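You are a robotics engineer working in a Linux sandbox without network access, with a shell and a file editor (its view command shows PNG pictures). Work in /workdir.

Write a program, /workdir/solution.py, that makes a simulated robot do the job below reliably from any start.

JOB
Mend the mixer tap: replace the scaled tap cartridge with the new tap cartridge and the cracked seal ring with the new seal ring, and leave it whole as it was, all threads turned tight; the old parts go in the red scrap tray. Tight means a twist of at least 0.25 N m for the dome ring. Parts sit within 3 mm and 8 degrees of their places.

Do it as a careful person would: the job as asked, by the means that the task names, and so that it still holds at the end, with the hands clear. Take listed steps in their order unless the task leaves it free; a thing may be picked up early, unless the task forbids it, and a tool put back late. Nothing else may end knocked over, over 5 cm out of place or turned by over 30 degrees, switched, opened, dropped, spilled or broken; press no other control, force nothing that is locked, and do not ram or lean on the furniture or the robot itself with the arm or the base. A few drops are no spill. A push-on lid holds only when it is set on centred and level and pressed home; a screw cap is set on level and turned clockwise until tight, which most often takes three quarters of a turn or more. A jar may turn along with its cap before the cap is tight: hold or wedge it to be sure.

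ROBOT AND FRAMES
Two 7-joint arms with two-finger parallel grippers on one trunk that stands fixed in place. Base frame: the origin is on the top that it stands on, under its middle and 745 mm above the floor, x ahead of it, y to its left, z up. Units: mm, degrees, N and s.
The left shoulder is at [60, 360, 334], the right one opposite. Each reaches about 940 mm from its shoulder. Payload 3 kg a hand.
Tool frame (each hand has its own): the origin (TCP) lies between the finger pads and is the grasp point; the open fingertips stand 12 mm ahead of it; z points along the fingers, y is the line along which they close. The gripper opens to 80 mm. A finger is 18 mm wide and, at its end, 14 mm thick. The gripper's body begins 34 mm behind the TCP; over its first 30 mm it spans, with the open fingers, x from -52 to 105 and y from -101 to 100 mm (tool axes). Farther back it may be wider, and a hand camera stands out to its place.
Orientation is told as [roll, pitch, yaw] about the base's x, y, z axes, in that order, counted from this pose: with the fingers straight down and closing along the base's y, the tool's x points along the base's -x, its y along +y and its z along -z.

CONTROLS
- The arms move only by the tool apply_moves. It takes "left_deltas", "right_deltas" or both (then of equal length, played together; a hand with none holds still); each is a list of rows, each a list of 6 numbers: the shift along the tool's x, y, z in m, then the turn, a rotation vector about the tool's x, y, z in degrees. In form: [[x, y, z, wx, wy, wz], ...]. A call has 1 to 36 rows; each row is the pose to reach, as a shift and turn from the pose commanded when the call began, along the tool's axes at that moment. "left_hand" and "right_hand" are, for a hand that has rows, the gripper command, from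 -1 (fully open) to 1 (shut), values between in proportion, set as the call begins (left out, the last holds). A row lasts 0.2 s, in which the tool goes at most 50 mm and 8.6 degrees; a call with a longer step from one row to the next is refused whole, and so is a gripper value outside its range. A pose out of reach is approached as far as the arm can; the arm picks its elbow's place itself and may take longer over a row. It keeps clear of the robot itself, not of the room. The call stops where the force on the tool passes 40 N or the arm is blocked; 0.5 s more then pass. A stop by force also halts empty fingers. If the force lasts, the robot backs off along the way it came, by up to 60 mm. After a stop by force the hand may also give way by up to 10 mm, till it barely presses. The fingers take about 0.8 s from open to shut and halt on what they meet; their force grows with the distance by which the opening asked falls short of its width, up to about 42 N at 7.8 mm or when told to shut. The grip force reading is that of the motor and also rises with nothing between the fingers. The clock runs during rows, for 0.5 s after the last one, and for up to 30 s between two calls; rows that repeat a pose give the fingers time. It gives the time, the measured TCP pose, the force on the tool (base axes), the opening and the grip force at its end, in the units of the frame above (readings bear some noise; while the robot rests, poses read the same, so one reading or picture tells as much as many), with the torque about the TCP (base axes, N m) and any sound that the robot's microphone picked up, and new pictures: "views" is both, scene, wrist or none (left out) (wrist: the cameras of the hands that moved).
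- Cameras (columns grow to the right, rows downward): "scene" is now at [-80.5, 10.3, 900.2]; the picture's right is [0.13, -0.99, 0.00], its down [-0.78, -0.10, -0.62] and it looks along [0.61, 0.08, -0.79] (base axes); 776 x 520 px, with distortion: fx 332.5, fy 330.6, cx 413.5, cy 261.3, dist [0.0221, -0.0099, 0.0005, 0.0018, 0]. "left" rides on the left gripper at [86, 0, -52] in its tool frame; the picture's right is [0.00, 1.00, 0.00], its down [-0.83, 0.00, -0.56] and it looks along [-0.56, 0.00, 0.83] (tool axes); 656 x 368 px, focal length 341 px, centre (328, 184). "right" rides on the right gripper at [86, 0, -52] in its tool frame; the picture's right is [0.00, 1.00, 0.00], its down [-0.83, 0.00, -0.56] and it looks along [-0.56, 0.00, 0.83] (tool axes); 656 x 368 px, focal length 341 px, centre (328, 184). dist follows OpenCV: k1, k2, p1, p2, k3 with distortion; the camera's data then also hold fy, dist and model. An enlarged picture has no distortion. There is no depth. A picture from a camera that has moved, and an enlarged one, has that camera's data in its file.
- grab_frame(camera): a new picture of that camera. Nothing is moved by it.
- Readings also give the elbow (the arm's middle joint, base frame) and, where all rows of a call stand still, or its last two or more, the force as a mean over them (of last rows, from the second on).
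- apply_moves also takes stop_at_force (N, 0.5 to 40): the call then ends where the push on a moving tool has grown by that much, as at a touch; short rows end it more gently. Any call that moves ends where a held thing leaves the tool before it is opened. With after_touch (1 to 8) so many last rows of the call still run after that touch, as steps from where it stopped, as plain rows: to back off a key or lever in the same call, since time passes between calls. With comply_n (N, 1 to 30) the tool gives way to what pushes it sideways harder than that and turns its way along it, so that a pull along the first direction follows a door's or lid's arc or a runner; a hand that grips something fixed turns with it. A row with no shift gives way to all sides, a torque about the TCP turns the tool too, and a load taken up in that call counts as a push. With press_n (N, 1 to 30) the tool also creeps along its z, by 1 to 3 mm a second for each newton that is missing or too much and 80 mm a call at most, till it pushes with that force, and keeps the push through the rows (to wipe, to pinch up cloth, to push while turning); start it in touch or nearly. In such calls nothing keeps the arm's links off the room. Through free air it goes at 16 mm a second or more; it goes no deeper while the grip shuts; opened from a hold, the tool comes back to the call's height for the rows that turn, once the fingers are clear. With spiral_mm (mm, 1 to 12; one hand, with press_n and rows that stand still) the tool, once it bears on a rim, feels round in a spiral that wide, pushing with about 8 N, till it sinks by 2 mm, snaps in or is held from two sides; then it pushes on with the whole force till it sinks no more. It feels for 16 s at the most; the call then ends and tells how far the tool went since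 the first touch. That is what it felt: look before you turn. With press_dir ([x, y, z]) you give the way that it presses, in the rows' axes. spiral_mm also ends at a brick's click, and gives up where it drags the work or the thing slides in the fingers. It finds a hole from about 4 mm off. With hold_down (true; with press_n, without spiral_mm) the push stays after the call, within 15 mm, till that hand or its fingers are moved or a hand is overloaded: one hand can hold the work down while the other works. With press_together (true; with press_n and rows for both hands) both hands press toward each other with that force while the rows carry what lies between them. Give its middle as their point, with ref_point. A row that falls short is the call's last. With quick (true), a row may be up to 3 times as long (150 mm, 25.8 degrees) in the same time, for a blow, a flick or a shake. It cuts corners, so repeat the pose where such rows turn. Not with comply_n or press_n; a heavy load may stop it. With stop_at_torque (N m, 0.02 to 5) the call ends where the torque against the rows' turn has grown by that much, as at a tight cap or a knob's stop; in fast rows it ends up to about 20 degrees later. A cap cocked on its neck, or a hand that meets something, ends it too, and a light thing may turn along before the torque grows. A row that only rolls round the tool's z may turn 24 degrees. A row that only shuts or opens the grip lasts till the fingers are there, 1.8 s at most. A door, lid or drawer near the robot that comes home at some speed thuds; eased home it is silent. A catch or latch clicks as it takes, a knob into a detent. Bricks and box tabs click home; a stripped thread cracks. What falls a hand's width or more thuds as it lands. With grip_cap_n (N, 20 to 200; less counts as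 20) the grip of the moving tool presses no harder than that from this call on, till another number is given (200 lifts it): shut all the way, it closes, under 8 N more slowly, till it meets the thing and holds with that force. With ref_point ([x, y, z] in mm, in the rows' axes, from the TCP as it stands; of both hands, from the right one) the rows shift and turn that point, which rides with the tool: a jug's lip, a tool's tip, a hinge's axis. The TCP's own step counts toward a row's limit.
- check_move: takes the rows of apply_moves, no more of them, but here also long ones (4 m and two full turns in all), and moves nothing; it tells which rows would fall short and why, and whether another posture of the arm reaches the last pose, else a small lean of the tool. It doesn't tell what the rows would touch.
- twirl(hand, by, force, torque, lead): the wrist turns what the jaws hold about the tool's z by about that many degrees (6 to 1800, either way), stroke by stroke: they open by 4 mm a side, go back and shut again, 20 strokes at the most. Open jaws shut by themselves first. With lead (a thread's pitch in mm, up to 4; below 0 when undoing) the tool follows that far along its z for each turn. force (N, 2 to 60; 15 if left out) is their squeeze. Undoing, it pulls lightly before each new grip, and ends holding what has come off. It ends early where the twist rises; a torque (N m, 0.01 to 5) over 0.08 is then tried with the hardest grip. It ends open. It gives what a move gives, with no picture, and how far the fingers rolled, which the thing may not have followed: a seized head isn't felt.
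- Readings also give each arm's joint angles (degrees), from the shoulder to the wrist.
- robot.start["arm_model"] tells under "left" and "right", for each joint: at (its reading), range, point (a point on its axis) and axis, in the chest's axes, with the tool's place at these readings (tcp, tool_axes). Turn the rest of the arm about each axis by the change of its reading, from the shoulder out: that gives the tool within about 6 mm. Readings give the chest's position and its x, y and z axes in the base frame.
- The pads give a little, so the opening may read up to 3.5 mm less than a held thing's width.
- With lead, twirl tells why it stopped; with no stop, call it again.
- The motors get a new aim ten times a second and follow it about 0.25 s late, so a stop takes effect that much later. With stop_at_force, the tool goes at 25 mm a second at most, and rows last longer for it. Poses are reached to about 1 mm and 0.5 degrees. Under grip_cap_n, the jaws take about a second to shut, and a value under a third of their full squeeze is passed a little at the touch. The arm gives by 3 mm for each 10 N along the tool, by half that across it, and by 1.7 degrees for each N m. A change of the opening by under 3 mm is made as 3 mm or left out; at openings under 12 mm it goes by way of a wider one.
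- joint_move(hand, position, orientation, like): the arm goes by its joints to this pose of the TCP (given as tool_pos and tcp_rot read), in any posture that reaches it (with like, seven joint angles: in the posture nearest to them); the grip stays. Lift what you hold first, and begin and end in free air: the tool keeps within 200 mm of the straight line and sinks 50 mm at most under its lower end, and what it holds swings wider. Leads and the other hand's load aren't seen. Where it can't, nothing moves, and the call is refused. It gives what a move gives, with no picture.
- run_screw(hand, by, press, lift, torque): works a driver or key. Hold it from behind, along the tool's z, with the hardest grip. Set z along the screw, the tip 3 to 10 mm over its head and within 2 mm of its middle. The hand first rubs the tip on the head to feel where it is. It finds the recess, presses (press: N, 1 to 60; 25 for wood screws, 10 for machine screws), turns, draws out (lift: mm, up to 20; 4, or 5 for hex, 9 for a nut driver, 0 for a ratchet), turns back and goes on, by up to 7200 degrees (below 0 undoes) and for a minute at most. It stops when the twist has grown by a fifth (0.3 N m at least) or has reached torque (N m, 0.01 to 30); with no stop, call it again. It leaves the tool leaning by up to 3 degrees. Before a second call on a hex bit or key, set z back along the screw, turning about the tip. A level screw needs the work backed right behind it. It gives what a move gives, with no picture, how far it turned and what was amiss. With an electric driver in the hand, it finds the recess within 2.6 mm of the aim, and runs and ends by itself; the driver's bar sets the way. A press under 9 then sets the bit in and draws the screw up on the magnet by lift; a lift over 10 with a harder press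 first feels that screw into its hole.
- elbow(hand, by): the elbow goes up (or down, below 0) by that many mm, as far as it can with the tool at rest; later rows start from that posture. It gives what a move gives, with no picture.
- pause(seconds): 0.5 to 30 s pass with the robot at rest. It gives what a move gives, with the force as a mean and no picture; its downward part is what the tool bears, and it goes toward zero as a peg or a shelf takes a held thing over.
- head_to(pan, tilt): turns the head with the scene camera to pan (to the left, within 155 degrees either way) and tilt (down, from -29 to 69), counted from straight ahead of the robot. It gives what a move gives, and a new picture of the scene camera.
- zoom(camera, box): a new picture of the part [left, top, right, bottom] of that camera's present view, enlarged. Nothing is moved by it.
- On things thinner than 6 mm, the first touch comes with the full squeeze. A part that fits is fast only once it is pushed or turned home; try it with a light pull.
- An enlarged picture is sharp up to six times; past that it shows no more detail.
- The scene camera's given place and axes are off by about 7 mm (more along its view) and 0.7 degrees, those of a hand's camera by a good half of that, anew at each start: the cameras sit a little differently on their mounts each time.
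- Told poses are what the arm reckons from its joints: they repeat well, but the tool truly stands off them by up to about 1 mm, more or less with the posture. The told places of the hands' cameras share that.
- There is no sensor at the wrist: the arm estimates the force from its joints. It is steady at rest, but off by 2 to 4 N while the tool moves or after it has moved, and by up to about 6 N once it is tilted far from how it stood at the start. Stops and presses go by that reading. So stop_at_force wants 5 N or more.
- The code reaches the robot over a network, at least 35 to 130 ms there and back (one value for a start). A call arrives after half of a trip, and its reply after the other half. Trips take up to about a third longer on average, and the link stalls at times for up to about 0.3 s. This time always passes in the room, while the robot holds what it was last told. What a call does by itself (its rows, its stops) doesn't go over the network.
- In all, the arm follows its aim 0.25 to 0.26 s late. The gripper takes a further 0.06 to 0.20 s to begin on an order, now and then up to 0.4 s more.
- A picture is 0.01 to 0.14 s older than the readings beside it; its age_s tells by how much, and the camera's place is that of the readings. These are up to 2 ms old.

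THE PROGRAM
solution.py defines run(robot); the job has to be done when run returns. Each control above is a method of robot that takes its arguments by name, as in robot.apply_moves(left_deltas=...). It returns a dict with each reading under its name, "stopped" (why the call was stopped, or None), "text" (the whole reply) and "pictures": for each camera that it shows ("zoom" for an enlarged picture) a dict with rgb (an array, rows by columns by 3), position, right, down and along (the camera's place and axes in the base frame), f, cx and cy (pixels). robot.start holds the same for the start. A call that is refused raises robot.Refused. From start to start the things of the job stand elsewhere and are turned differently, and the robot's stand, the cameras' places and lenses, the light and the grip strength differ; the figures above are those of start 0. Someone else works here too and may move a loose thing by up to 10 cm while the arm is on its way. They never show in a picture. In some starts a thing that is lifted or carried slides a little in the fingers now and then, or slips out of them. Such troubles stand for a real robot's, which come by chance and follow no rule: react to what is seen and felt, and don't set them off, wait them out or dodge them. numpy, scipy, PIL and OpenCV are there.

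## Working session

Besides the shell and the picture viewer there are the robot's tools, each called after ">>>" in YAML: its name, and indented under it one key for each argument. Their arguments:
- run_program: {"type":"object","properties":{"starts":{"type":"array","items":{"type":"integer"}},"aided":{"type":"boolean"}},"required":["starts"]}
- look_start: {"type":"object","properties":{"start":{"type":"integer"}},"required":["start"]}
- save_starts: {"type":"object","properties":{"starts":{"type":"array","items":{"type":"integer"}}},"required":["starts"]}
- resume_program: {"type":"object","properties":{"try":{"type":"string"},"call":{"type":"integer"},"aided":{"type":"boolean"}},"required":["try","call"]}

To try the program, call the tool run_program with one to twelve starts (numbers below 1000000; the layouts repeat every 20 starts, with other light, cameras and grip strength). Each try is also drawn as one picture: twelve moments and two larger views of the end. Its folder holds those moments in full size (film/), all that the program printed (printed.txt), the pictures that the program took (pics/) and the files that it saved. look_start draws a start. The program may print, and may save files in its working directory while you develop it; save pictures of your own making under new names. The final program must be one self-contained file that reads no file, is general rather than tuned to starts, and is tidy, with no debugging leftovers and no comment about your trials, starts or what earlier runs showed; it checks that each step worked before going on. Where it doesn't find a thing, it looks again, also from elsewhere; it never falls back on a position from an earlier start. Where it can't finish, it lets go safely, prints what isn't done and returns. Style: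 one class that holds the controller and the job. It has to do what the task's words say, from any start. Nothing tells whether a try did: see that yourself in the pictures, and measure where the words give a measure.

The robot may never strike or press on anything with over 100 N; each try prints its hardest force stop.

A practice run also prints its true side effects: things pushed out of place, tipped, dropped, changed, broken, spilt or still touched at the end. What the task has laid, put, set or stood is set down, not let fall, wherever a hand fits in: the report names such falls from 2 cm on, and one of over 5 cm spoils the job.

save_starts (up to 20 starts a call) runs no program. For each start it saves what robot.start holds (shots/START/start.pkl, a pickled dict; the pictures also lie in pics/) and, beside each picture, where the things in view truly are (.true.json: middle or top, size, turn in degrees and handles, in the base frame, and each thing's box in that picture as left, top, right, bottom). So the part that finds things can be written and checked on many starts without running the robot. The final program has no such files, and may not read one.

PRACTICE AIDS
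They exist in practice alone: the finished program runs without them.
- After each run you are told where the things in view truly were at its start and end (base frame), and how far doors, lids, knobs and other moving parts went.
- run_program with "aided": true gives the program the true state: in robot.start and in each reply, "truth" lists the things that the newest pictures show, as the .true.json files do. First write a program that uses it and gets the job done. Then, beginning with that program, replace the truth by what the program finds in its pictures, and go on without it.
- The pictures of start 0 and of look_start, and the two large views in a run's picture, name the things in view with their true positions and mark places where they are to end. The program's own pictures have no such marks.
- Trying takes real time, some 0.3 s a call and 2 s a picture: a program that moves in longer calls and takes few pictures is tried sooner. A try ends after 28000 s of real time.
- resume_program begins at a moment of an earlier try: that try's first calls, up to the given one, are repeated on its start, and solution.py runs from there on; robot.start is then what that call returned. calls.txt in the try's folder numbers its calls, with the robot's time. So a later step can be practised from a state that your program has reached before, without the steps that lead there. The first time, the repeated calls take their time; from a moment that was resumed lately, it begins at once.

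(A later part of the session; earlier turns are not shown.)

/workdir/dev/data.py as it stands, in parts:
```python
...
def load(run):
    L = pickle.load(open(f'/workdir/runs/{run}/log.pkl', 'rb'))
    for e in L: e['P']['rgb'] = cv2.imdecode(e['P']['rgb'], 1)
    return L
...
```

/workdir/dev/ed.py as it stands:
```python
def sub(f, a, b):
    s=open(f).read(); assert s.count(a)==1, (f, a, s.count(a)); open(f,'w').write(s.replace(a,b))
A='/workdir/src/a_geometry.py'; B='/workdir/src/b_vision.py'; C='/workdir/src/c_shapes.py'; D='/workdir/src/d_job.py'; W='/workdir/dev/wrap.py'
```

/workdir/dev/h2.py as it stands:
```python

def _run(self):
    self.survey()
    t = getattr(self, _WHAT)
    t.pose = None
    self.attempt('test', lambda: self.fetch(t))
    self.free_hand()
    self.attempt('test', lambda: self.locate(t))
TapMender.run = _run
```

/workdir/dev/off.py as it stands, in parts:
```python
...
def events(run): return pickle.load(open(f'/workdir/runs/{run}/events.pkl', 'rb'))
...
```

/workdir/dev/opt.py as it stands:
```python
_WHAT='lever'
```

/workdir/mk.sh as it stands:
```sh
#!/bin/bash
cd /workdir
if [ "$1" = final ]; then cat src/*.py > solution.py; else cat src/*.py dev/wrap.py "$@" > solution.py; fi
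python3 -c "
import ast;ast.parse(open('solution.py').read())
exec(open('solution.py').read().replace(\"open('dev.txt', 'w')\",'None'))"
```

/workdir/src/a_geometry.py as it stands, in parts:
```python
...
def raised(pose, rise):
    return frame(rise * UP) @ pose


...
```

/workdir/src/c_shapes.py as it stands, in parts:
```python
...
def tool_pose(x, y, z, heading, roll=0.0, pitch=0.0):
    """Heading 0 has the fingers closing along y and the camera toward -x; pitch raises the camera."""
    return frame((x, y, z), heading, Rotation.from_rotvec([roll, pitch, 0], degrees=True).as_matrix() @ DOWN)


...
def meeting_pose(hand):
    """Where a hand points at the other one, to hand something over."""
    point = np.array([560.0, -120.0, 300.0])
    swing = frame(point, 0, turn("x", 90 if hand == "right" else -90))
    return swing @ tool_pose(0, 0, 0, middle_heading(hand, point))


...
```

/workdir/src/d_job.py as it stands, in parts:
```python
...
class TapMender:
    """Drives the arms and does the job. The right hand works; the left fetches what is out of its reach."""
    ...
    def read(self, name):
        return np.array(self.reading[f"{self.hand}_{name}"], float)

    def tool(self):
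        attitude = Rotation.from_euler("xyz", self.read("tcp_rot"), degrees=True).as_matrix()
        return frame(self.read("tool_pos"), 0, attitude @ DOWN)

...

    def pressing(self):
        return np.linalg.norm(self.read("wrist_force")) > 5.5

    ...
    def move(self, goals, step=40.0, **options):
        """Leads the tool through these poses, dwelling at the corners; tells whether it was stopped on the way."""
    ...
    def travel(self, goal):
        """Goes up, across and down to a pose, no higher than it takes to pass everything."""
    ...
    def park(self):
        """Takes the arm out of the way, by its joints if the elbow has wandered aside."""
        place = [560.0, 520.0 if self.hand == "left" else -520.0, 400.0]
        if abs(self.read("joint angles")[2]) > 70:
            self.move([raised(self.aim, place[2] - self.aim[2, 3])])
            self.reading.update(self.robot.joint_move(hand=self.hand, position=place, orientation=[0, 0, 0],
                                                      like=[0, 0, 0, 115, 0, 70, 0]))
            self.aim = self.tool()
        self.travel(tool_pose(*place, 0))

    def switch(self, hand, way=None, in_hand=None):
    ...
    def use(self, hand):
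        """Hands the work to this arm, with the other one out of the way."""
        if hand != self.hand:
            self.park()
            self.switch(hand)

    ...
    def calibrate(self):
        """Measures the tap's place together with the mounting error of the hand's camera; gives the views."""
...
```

```bash
cd /workdir; cat runs/050_start20/printed.txt; grep -v picture runs/050_start20/dev.txt | awk '/spot.*lever/{f=1} f' | sed -E 's/ d\[[^]]*\]//' | cut -c1-200 | head -70
```

```text
  spot [5.5s] lever: p [331.5, -144.6, 36.5] yaw -141.3 tilt 173.9 | err [0.1, -0.9, -0.1] true yaw -142.0 tilt 176 like [0.63, 0.54, 0.0, 0.69]
    28 t116.9 r n14  -> [350.3, -131.4, 100.5] [0.0, 0.0, 53.3] F [0.3, 1.0, 0.5] T 0.1 w 79.9 g 0.0 J [17, 1, 21, 162, -1, 18, -14] E 649   
    30 t120.0 r n12  -> [350.6, -131.0, 100.7] [0.2, -0.1, 143.3] F [0.1, 0.4, -0.6] T 0.12 w 79.9 g 0.0 J [15, 1, 23, 161, -1, 18, -104] E 649   
  spot [9.0s] lever: p [332.0, -143.9, 36.2] yaw -142.3 tilt 175.2 | err [-0.2, -0.5, -1.0] true yaw -142.0 tilt 176 like [0.58, 0.48]
# pick_up lever (call 31 t120.0)
  choose [0.0s] [332.5, -144.3, 28.2, 157.6, 1.8, 4.5]
    32 t130.3 r n1 {'right_hand': -0.43999999999999995} -> [350.5, -131.1, 100.6] [0.2, -0.1, 143.1] F [0.1, 0.4, -0.5] T 0.13 w 58.1 g 0.1 J [15, 1, 23, 161, -1, 18, -104] E 649   
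    33 t132.2 r n5  -> [332.2, -144.9, 67.8] [1.7, 4.4, 157.8] F [0.4, 0.8, -0.4] T 0.04 w 58.1 g 0.1 J [14, 7, 19, 163, -36, 12, -90] E 639   
  confirm [0.0s] lever p [331.9, -143.5, 36.2] yaw -142.2 tilt 175.2 | err [-0.2, -0.1, -1.0] true yaw -142.0 tilt 176 like 0.43
    35 t134.5 r n8 {'stop_at_force': 12} -> [333.1, -144.7, 28.1] [1.7, 4.4, 157.8] F [-0.6, 1.0, 1.7] T 0.09 w 58.1 g 0.0 J [22, 17, 6, 158, -58, 7, -72] E 613   
    36 t136.0 r n1 {'right_hand': 1.0} -> [332.9, -144.5, 28.1] [1.7, 4.5, 157.8] F [-0.6, 1.2, 1.5] T 0.09 w 44.8 g 41.3 J [23, 17, 6, 158, -58, 7, -72] E 613   
    37 t138.1 r n7  -> [332.8, -144.3, 42.1] [1.7, 4.5, 157.8] F [-0.6, 0.6, -1.6] T -0.06 w 44.8 g 40.9 J [19, 13, 10, 160, -51, 9, -78] E 623   
    38 t139.1 r n2  -> [332.8, -144.4, 44.2] [1.7, 4.5, 157.8] F [-0.2, 0.3, -1.7] T -0.04 w 44.8 g 40.2 J [18, 13, 11, 160, -50, 9, -79] E 624   
# turn_over (call 38 t139.1)
    39 t144.3 r n22  -> [560.4, -120.0, 299.8] [89.2, -70.5, 0.7] F [-0.3, -0.8, 1.0] T 0.13 w 44.8 g 40.8 J [-8, 13, 13, 130, 92, 85, -123] E 625   
  check_grip [0.2s] lever: True diff [0.5, 0.1, -0.1] rot [-0.0, 0.8, -0.6] like 0.41 p [560.4, -128.3, 300.0] yaw 179.0 tilt 91.1 | err [-0.3, 0.2, -0.7] true yaw -179.0 tilt 90
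# take_over lever (call 40 t144.3)
    41 t145.6 l n1 {'left_hand': -0.75} -> [560.7, 519.9, 400.1] [0.1, -0.1, 0.1] F [-0.5, 1.8, 0.2] T 0.06 w 69.9 g 0.1 J [-7, -6, -11, 116, -1, 70, -17] E 657   
    42 t149.3 l n14  -> [557.4, 6.0, 298.0] [-91.3, -10.9, 0.1] F [-0.2, 1.9, -3.3] T -0.19 w 69.9 g 0.0 J [15, 16, 4, 126, 104, 79, -64] E 615   
    43 t154.7 l n24 {'stop_at_force': 12} -> [558.1, -114.0, 299.2] [-91.2, -10.9, 0.1] F [2.0, 3.7, -2.2] T -0.18 w 69.9 g 0.1 J [22, 23, 10, 115, 112, 68, -64] E 593   
    44 t156.4 l n1 {'left_hand': 1.0} -> [558.4, -113.8, 299.6] [-91.2, -10.8, 0.2] F [1.7, 3.1, -2.6] T -0.28 w 44.0 g 40.8 J [22, 23, 10, 115, 112, 68, -64] E 593   
    45 t157.7 r n1 {'right_hand': -0.75} -> [560.1, -119.5, 299.5] [89.0, -70.5, 1.0] F [-0.1, -1.5, 2.0] T 0.19 w 69.6 g 0.0 J [-8, 13, 13, 130, 92, 85, -123] E 625   
    46 t160.9 r n13  -> [559.9, -239.0, 300.2] [89.0, -70.5, 1.0] F [-0.1, 0.4, 1.8] T -0.08 w 69.6 g 0.1 J [-16, 13, 5, 129, 80, 95, -123] E 623   
    47 t164.7 r n16  -> [559.6, -520.1, 398.7] [0.1, -0.3, -0.1] F [-1.0, 1.4, -0.1] T -0.04 w 69.6 g 0.1 J [-34, -7, 16, 116, 2, 70, -19] E 657   
# put_down (call 47 t164.7)
  choose [0.0s] [466.3, -156.4, 26.5, -15.0, 0.0, 0.0]
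    48 t168.1 l n13  -> [466.4, -155.7, 104.5] [0.3, 0.1, -14.9] F [0.5, 1.3, 0.5] T 0.25 w 44.0 g 40.9 J [69, 38, -19, 102, 17, 44, 27] E 537   
  check_grip [0.2s] lever: False diff [0.0, 0.0, 0.0] rot [0.0, 0.0, 0.0] like 0.14 p [466.4, -155.6, 90.0] yaw -134.9 tilt 0.3 | err [-1.7, 0.3, 0.1] true yaw -135.0 tilt 2
    50 t172.1 l n15 {'stop_at_force': 12} -> [466.6, -156.5, 30.8] [0.1, 0.0, -14.9] F [0.7, 0.8, -0.7] T 0.31 w 44.0 g 40.9 J [67, 46, -16, 100, 19, 37, 25] E 497   
    51 t173.9 l n6 {'stop_at_force': 8} -> [466.9, -156.3, 27.4] [-0.1, 0.0, -14.9] F [0.4, 0.7, 1.0] T 0.29 w 44.0 g 40.9 J [66, 46, -16, 100, 19, 37, 25] E 495   
    52 t174.9 l n1 {'left_hand': -0.43999999999999995} -> [466.8, -156.3, 26.3] [0.0, 0.0, -14.9] F [0.9, 0.6, -0.8] T 0.18 w 58.1 g 0.1 J [66, 46, -16, 100, 19, 37, 25] E 495   
    53 t180.0 l n22  -> [559.6, 520.4, 400.5] [0.0, 0.3, -0.2] F [0.3, 0.7, 0.0] T 0.11 w 58.1 g 0.0 J [46, -13, -59, 115, -12, 72, -9] E 652   
    54 t183.4 r n13  -> [465.5, -154.9, 101.1] [0.4, 0.2, 41.3] F [0.5, 0.2, 0.1] T 0.31 w 69.6 g 0.1 J [-11, 14, 34, 146, -18, 25, -2] E 625   
    55 t184.4 r n1 {'right_hand': -1.0} -> [465.5, -155.0, 101.1] [0.4, 0.2, 41.3] F [0.5, 0.3, 0.2] T 0.3 w 79.5 g 0.2 J [-11, 14, 34, 146, -18, 25, -2] E 625   
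    57 t187.8 r n13  -> [466.9, -156.5, 100.6] [0.1, 0.0, 131.7] F [-0.9, 0.3, 1.3] T 0.03 w 79.5 g 0.0 J [-28, 18, 50, 144, -32, 27, -82] E 617   
  spot [0.1s] lever: p [468.0, -156.9, 12.3] yaw -133.5 tilt 0.0 | err [-0.6, -0.5, 0.3] true yaw -135.0 tilt 0 like [0.59, 0.6]
# pick_up lever (call 58 t187.8)
  choose [0.0s] [468.0, -156.9, 26.8, -43.5, 0.0, 0.0]
    59 t189.0 r n1 {'right_hand': -0.43999999999999995} -> [466.7, -156.2, 100.6] [0.0, 0.1, 131.8] F [-1.2, 0.7, 1.5] T 0.08 w 57.4 g 0.0 J [-28, 18, 50, 144, -32, 27, -82] E 617   
    60 t194.1 r n22  -> [468.2, -156.6, 100.0] [0.1, 0.3, -29.0] F [-0.7, 0.0, 0.2] T -0.03 w 57.4 g 0.1 J [3, 12, 22, 146, -10, 24, 63] E 627   
    61 t195.5 r n4  -> [468.3, -156.9, 73.3] [-0.3, 0.0, -43.5] F [0.1, 0.5, 1.3] T 0.12 w 57.4 g 0.0 J [6, 17, 18, 145, -15, 20, 81] E 614   
  confirm [0.0s] lever p [468.0, -157.0, 12.3] yaw -133.6 tilt 0.0 | err [-0.7, -0.5, 0.3] true yaw -135.0 tilt 0 like 0.53
    63 t198.2 r n10 {'stop_at_force': 12} -> [468.1, -157.2, 26.9] [0.3, 0.0, -43.4] F [-0.1, 0.0, 0.9] T 0.18 w 57.4 g 0.2 J [10, 25, 12, 143, -21, 14, 85] E 588   
    64 t199.9 r n1 {'right_hand': 1.0} -> [468.1, -157.2, 27.0] [0.3, 0.0, -43.4] F [0.0, 0.0, 1.2] T 0.19 w 44.0 g 40.9 J [10, 25, 12, 143, -21, 14, 85] E 588   
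    65 t202.1 r n8  -> [467.9, -157.1, 40.8] [0.3, 0.0, -43.4] F [-0.4, 1.0, -1.9] T 0.01 w 44.0 g 40.6 J [9, 22, 14, 144, -20, 15, 84] E 597   
    66 t203.2 r n2  -> [468.1, -157.0, 42.8] [0.3, 0.0, -43.4] F [-0.5, 0.3, -1.5] T -0.02 w 44.0 g 40.7 J [9, 22, 14, 144, -19, 16, 84] E 598   
# free_hand (call 66 t203.2)
    67 t206.0 r n11  -> [467.9, -157.1, 62.6] [0.3, 0.0, -43.5] F [0.6, 0.1, -1.0] T 0.09 w 44.0 g 40.4 J [7, 18, 17, 145, -17, 18, 82] E 609   
# put_down (call 67 t206.0)
  choose [0.0s] [466.5, -156.6, 26.7, -45.0, 0.0, 0.0]
    68 t207.5 r n4  -> [466.5, -156.2, 105.2] [-0.2, -0.1, -45.3] F [1.3, -0.2, -0.9] T -0.12 w 44.0 g 40.3 J [4, 11, 21, 146, -10, 24, 79] E 630   
  check_grip [0.2s] lever: True diff [-0.0, 0.2, -0.0] rot [0.2, 0.1, 0.7] like 0.52 p [466.5, -156.0, 90.5] yaw -136.0 tilt 0.4 | err [-0.1, -0.4, 0.4] true yaw -137.0 tilt 0
    70 t211.4 r n15 {'stop_at_force': 12} -> [466.2, -156.5, 30.9] [0.1, -0.4, -44.3] F [-0.4, 1.3, 0.5] T 0.13 w 44.0 g 40.9 J [11, 24, 12, 143, -21, 14, 86] E 591   
    71 t213.3 r n6 {'stop_at_force': 8} -> [466.4, -156.4, 27.1] [0.1, 0.3, -44.3] F [-1.3, 0.8, 0.5] T 0.08 w 44.0 g 40.6 J [10, 24, 12, 143, -20, 14, 86] E 588  STOP stopped in row 6 (right hand): t
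    72 t214.3 r n1 {'right_hand': -0.43999999999999995} -> [466.4, -156.4, 27.1] [0.1, 0.3, -44.3] F [-0.6, 0.8, 0.3] T 0.08 w 58.1 g 0.0 J [10, 24, 12, 143, -20, 14, 86] E 588   
    73 t217.9 r n15  -> [465.4, -155.8, 170.5] [0.2, 0.3, -44.3] F [1.1, 0.8, -1.3] T -0.04 w 58.1 g 0.0 J [3, 0, 24, 146, 0, 34, 71] E 650   
    74 t220.9 r n12  -> [466.0, -155.8, 100.2] [-0.2, 0.1, 41.7] F [-0.2, -0.1, 1.2] T 0.21 w 58.1 g 0.1 J [-1, 12, 26, 146, -14, 24, -5] E 627   
    75 t222.2 r n1 {'right_hand': -1.0} -> [465.9, -155.9, 100.2] [-0.2, 0.1, 41.6] F [-0.3, 0.0, 1.1] T 0.21 w 79.9 g 0.0 J [-1, 12, 26, 146, -14, 24, -5] E 627   
    77 t225.5 r n13  -> [466.2, -156.1, 100.2] [0.1, 0.2, 131.5] F [-0.2, 0.6, 1.0] T -0.11 w 79.9 g 0.1 J [-19, 16, 42, 145, -25, 25, -87] E 622   
  spot [0.1s] lever: p [466.4, -156.3, 12.3] yaw -134.6 tilt 0.0 | err [-0.9, -0.4, 0.3] true yaw -136.0 tilt 0 like [0.56, 0.6]
```

View /workdir/runs/050_start20/film.png

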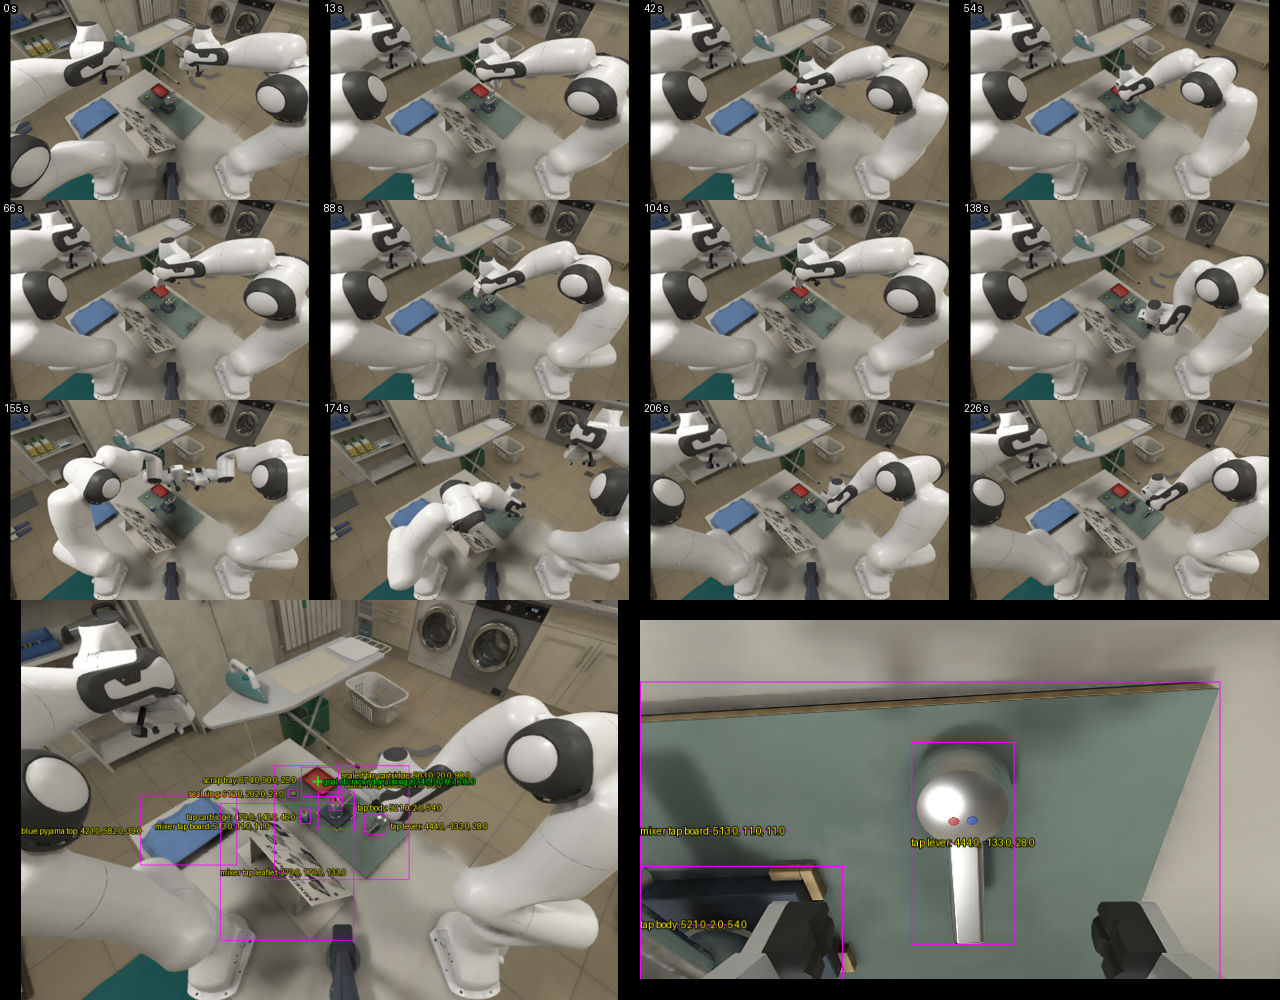

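```bash
cd /workdir/dev; python3 - <<'E'
from ed import *
sub(C,'''np.array([560.0, -120.0, 300.0])''','''np.array([480.0, 0.0, 330.0])''')
sub(D,'''        if abs(self.read("joint angles")[2]) > 70:
            self.move([raised(self.aim, place[2] - self.aim[2, 3])])
            self.reading.update(self.robot.joint_move(hand=self.hand, position=place, orientation=[0, 0, 0],
                                                      like=[0, 0, 0, 115, 0, 70, 0]))
            self.aim = self.tool()
        self.travel(tool_pose(*place, 0))
''','''        if self.elbow_swing() < 70:
            self.travel(tool_pose(*place, 0))
        if self.elbow_swing() > 45:
            self.move([raised(self.aim, place[2] - self.aim[2, 3])])
            self.reading.update(self.robot.joint_move(hand=self.hand, position=place, orientation=[0, 0, 0],
                                                      like=[0, 0, 0, 115, 0, 70, 0]))
            self.aim = self.tool()
''')
sub(D,'''            if abs(self.read("joint angles")[2]) > 70:
                self.park()''','''            if self.elbow_swing() > 70:
                self.park()''')
sub(D,'''    def pressing(self):''','''    def elbow_swing(self):
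        return abs(self.read("joint angles")[2])

    def pressing(self):''')
E
cd ..; echo "_WHAT='dome'" > dev/opt.py; ./mk.sh dev/h2.py dev/opt.py
```

```text
(no output)
```

>>> resume_program:
  try: "046_start25"
  call: 349
  aided: true

```text
start 25: the program ran to its end; ended at 673 s after 43 calls; force stops 0; side effects: none; picture: runs/051_start25/film.png
truly, at the start (base frame, mm): tap cartridge middle [454.0, 109.0, 46.0], turned 180.0 degrees; seal ring middle [612.0, 202.0, 23.0], turned 45.0 degrees; dome ring middle [502.0, 21.0, 98.0], turned 45.0 degrees; tap lever middle [525.0, -2.0, 131.0], turned 45.0 degrees; red scrap tray top [674.0, 90.0, 16.0], turned 45.0 degrees; tap body middle [521.0, 2.0, 54.0], turned 45.0 degrees; mixer tap board middle [513.0, 11.0, 11.0], turned 45.0 degrees; scrap tray middle [674.0, 90.0, 25.0], turned 45.0 degrees
truly, at the end (base frame, mm): tap cartridge middle [504.0, 20.0, 98.0], turned 45.0 degrees; seal ring middle [502.0, 22.0, 99.0], turned 28.0 degrees; dome ring middle [373.0, -58.0, 24.0], turned -161.0 degrees; tap lever middle [440.0, -112.0, 28.0], turned 22.0 degrees; scaled tap cartridge middle [646.0, 63.0, 50.0], turned 62.0 degrees; cracked seal ring middle [698.0, 119.0, 19.0], turned 174.0 degrees; red scrap tray top [671.0, 92.0, 16.0], turned 47.0 degrees; tap body middle [521.0, 3.0, 54.0], turned 45.0 degrees; mixer tap board middle [513.0, 11.0, 11.0], turned 45.0 degrees; mixer tap leaflet middle [273.0, 152.0, 133.0], turned 43.0 degrees; scrap tray middle [671.0, 92.0, 25.0], turned 47.0 degrees; blue pyjama top middle [421.0, 582.0, 39.0], its own corners (two of the hem, then the upper outer ends) [[609.0, 566.0, 2.0], [404.0, 769.0, 2.0], [387.0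, 647.0, 47.0], [481.0, 546.0, 47.0]], the middle of its top edge [491.0, 654.0, 47.0], 43% lying open
  ~~~~~~~~~~~~~~~~~~~~~~~~~~^^
  File "solution.py", line 1464, in _run
    self.survey()
    ~~~~~~~~~~~^^
  File "solution.py", line 1430, in f
    try: out = inner(self, *a, **k)
               ~~~~~^^^^^^^^^^^^^^^
  File "solution.py", line 1185, in survey
    self.locate(thing)
    ~~~~~~~~~~~^^^^^^^
  File "solution.py", line 861, in locate
    self.require(finds, f"the {thing.name} is not to be seen")
    ~~~~~~~~~~~~^^^^^^^^^^^^^^^^^^^^^^^^^^^^^^^^^^^^^^^^^^^^^^
  File "solution.py", line 570, in require
    raise RuntimeError(trouble)
RuntimeError: the new seal ring is not to be seen
```

```bash
cd /workdir; cat > dev/h3.py <<'E'

def _survey(self):
    self.aim = self.tool(); self.use("right")
    run, call, lost, done = _RESUME
    ev = [e for e in pickle.load(open(f'/workdir/runs/{run}/events.pkl', 'rb')) if e['views'] and e['views'][0]['n'] <= call]
    for t in self.things: t.pose = ev[-1]['world'][t.name]
    self.move([raised(self.aim, max(0, 250 - self.aim[2, 3]))], 10)
    if self.elbow_swing() > 70: self.park()
    self.calibrate()
    for n in lost: getattr(self, n).lost = True
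    self.done = [getattr(self, n) for n in done]
    self.surveyed = True
TapMender.survey = _survey
E
echo "_RESUME=('046_start25',349,['dome','lever'],['old_seal','old_cartridge','cartridge','seal'])" > dev/opt.py; ./mk.sh dev/h3.py dev/opt.py
```

```text
(no output)
```

>>> resume_program:
  try: "046_start25"
  call: 349
  aided: true

```text
start 25: the program ran to its end; ended at 916 s after 185 calls; force stops 0; side effects: none; picture: runs/052_start25/film.png
truly, at the start (base frame, mm): tap cartridge middle [454.0, 109.0, 46.0], turned 180.0 degrees; seal ring middle [612.0, 202.0, 23.0], turned 45.0 degrees; dome ring middle [502.0, 21.0, 98.0], turned 45.0 degrees; tap lever middle [525.0, -2.0, 131.0], turned 45.0 degrees; red scrap tray top [674.0, 90.0, 16.0], turned 45.0 degrees; tap body middle [521.0, 2.0, 54.0], turned 45.0 degrees; mixer tap board middle [513.0, 11.0, 11.0], turned 45.0 degrees; scrap tray middle [674.0, 90.0, 25.0], turned 45.0 degrees
truly, at the end (base frame, mm): dome ring middle [502.0, 22.0, 98.0], turned -102.0 degrees; tap lever middle [525.0, -1.0, 131.0], turned 44.0 degrees; scaled tap cartridge middle [647.0, 63.0, 50.0], turned 62.0 degrees; cracked seal ring middle [698.0, 119.0, 19.0], turned 174.0 degrees; red scrap tray top [671.0, 92.0, 16.0], turned 47.0 degrees; blue pyjama top middle [421.0, 582.0, 39.0], its own corners (two of the hem, then the upper outer ends) [[609.0, 566.0, 2.0], [404.0, 769.0, 2.0], [387.0, 647.0, 47.0], [481.0, 546.0, 47.0]], the middle of its top edge [491.0, 654.0, 47.0], 43% lying open
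The tap is mended.
```

```bash
cd /workdir; grep -v '^    ' runs/052_start25/dev.txt | grep -v refit_tap | cut -c1-180 | head -70
```

```text
  calibrate [1.3s] p [502.8, 21.4, 0.0] yaw 44.7 tilt 0.0 | err [0.6, -0.5, -0.0] true yaw 45.0 tilt 0 like 0.71 mount [2.4, 2.7, 3.4]
# recover lever (call 21 t625.1)
  spot [2.9s] lever: p [428.6, -81.5, 12.5] yaw 21.6 tilt 0.0 | err [0.6, 0.2, 0.5] true yaw 22.0 tilt 0 like [0.68, 0.64]
  spot [0.1s] lever: p [428.9, -81.8, 12.5] yaw 21.2 tilt 0.0 | err [0.7, -0.2, 0.5] true yaw 22.0 tilt 0 like [0.6, 0.66]
# recover dome ring (call 29 t640.2)
  spot [3.7s] dome ring: p [375.0, -57.6, 34.9] yaw -0.9 tilt 177.1 | err [1.4, 0.3, -1.1] true yaw -161.0 tilt 180 like [0.41, 0.38]
  spot [4.1s] dome ring: p [373.2, -58.1, 36.2] yaw -0.8 tilt 179.3 | err [0.0, -0.2, 0.2] true yaw -161.0 tilt 180 like [0.59, 0.58]
# refit dome ring (call 37 t654.6)
# fit_dome (call 37 t654.6)
  spot [0.1s] new seal ring: p [502.5, 21.6, 96.2] yaw 0.1 tilt 0.0 | err [0.5, -0.4, 0.2] true yaw 28.0 tilt 0 like [0.66, 0.67] tint 0.11
  spot [0.1s] dome ring: p [373.3, -58.0, 36.5] yaw -1.1 tilt 179.6 | err [0.3, -0.1, 0.5] true yaw -161.0 tilt 180 like [0.58, 0.62]
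# pick_up dome ring (call 45 t669.3)
  choose [0.0s] [373.3, -58.1, 27.5, 133.9, 0.3, 0.3]
  confirm [0.0s] dome ring p [373.3, -58.0, 36.5] yaw -1.1 tilt 179.6 | err [0.3, -0.1, 0.5] true yaw -161.0 tilt 180 like 0.53
# turn_over (call 52 t680.8)
  check_grip [0.2s] dome ring: False diff [0.0, 0.0, 0.0] rot [0.0, 0.0, 0.0] like 0.25 p [480.2, -9.1, 330.0] yaw 0.0 tilt 89.9 | err [0.2, -0.1, 0.1] true yaw 180.0 tilt 90
# take_over dome ring (call 54 t685.0)
# put_down (call 61 t705.3)
  choose [0.0s] [318.4, -90.7, 26.5, -0.0, 0.0, 0.0]
  check_grip [0.2s] dome ring: True diff [1.5, -0.2, -0.3] rot [-1.4, -0.1, -0.0] like 0.46 p [316.1, -90.5, 91.1] yaw 44.8 tilt 1.6 | err [-1.9, -0.9, 2.1] true yaw -157.0 tilt 1
  spot [0.1s] dome ring: p [320.3, -88.3, 12.2] yaw 45.0 tilt 0.0 | err [0.3, 0.7, 0.2] true yaw -157.0 tilt 0 like [0.6, 0.66]
# pick_up dome ring (call 73 t729.6)
  choose [0.0s] [320.3, -88.3, 26.7, 135.0, 0.0, 0.0]
  confirm [0.0s] dome ring p [320.3, -88.7, 12.2] yaw 45.0 tilt 0.0 | err [0.3, 0.3, 0.2] true yaw -157.0 tilt 0 like 0.64
# insert (call 81 t743.9)
  check_grip [0.2s] dome ring: True diff [0.0, 0.1, -0.0] rot [0.1, 0.1, -0.0] like 0.49 p [503.3, 21.5, 139.9] yaw 115.5 tilt 0.1 | err [0.3, 0.5, -0.1] true yaw -87.0 tilt 0
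# tighten (call 86 t752.2)
  choose [0.0s] [502.5, 21.4, 104.8, 175.9, 0.0, -0.2]
  confirm [0.0s] dome ring p [502.4, 21.3, 90.3] yaw 115.9 tilt 0.2 | err [0.4, -0.7, -0.7] true yaw -87.0 tilt 0 like 0.57
  spot [0.1s] dome ring: p [503.0, 21.5, 86.3] yaw 44.7 tilt 0.0 | err [1.0, -0.5, 0.3] true yaw -102.0 tilt 0 like [0.6, 0.64]
# refit lever (call 122 t817.7)
# fit_lever (call 122 t817.7)
  spot [0.1s] new cartridge: p [503.4, 21.5, 64.2] yaw 44.0 tilt 0.0 | err [0.5, -0.6, 0.2] true yaw 45.0 tilt 0 like [0.61, 0.8] tint 0.00
  spot [0.1s] lever: p [429.0, -81.4, 12.3] yaw 21.2 tilt 0.0 | err [0.8, 0.2, 0.3] true yaw 22.0 tilt 0 like [0.64, 0.59]
# pick_up lever (call 130 t826.9)
  choose [0.0s] [429.0, -81.4, 26.8, 81.2, 0.0, 0.0]
  confirm [0.0s] lever p [428.9, -81.7, 12.3] yaw 21.0 tilt 0.0 | err [0.5, -0.1, 0.3] true yaw 22.0 tilt 0 like 0.59
# insert (call 138 t842.3)
  check_grip [0.2s] lever: True diff [0.1, -0.1, 0.0] rot [-0.2, 0.1, -0.2] like 0.46 p [504.3, 21.2, 141.3] yaw 44.0 tilt 0.3 | err [0.0, -0.2, 0.2] true yaw 44.0 tilt 0
  check_grip [0.2s] lever: True diff [-0.0, 0.0, 0.0] rot [-0.1, 0.0, 0.1] like 0.50 p [504.6, 21.2, 140.6] yaw 43.9 tilt 0.4 | err [0.3, -0.3, 0.5] true yaw 44.0 tilt 0
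  spot [0.1s] lever: p [503.1, 21.7, 115.2] yaw 43.8 tilt 0.0 | err [0.6, -0.8, 0.2] true yaw 44.0 tilt 0 like [0.67, 0.75]
  spot [0.1s] scrap tray: p [672.0, 91.7, 12.3] yaw 46.3 tilt 0.0 | err [1.0, -0.3, -0.2] true yaw 47.0 tilt 0 like [0.87, 0.82]
  spot [0.1s] old cartridge: p [645.9, 63.2, 16.2] yaw 61.8 tilt 0.0 | err [0.2, -0.5, 0.2] true yaw 62.0 tilt 0 like [0.7, 0.57] tint -0.15
  calibrate [1.3s] p [503.1, 22.0, 0.0] yaw 44.6 tilt 0.0 | err [0.8, -0.0, -0.0] true yaw 45.0 tilt 0 like 0.59 mount [1.8, 0.0, 2.0]
  spot [0.1s] old seal ring: p [697.9, 119.1, 16.3] yaw 17.2 tilt 0.0 | err [-0.1, 0.1, 0.3] true yaw 174.0 tilt 0 like [0.71, 0.72] tint -0.09
```

```bash
cd /workdir; echo "_RESUME=('046_start22',242,['dome','old_cartridge','old_seal'],['old_cartridge'])" > dev/opt.py; ./mk.sh dev/h3.py dev/opt.py; grep -n "^# fit_lever" runs/046_start23/dev.txt | head -1
```

```text
642:# fit_lever (call 452 t748.3)
```

>>> resume_program:
  try: "046_start22"
  call: 242
  aided: true

```text
start 22: the program ran to its end; ended at 862 s after 199 calls; force stops 0; side effects: none; picture: runs/053_start22/film.png
truly, at the start (base frame, mm): tap cartridge middle [508.0, 147.0, 46.0], turned 19.0 degrees; seal ring middle [541.0, 202.0, 23.0], turned 45.0 degrees; dome ring middle [431.0, 21.0, 98.0], turned 45.0 degrees; tap lever middle [454.0, -2.0, 131.0], turned 45.0 degrees; red scrap tray top [603.0, 90.0, 16.0], turned 45.0 degrees; scrap tray middle [603.0, 90.0, 25.0], turned 45.0 degrees; mixer tap leaflet middle [248.0, 187.0, 133.0], turned 43.0 degrees; tap body middle [450.0, 2.0, 54.0], turned 45.0 degrees; mixer tap board middle [442.0, 11.0, 11.0], turned 45.0 degrees
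truly, at the end (base frame, mm): tap cartridge middle [447.0, 148.0, 46.0], turned 12.0 degrees; seal ring middle [541.0, 201.0, 23.0], turned 45.0 degrees; dome ring middle [190.0, -38.0, 17.0], turned -163.0 degrees; tap lever middle [341.0, -123.0, 28.0], turned 15.0 degrees; scaled tap cartridge middle [583.0, 69.0, 50.0], turned 62.0 degrees; cracked seal ring middle [582.0, 70.0, 51.0], turned 62.0 degrees; red scrap tray top [603.0, 90.0, 16.0], turned 45.0 degrees; blue pyjama top middle [350.0, 582.0, 39.0], its own corners (two of the hem, then the upper outer ends) [[538.0, 566.0, 2.0], [334.0, 769.0, 2.0], [316.0, 647.0, 47.0], [410.0, 546.0, 47.0]], the middle of its top edge [420.0, 654.0, 47.0], 43% lying open
Trouble in finding the dome ring: the dome ring is not to be seen
Trouble in finding the dome ring: the dome ring is not to be seen
Trouble in finding the dome ring: the arm fell short
Trouble in finding the dome ring: the arm fell short
Trouble in finding the dome ring: the arm fell short
Trouble in finding the dome ring: the arm fell short
Trouble in taking the hand clear: the arm fell short
Not done: scrapping the old seal ring, fitting the new cartridge, fitting the new seal ring, fitting the dome ring, fitting the lever, checking the scrap tray
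```

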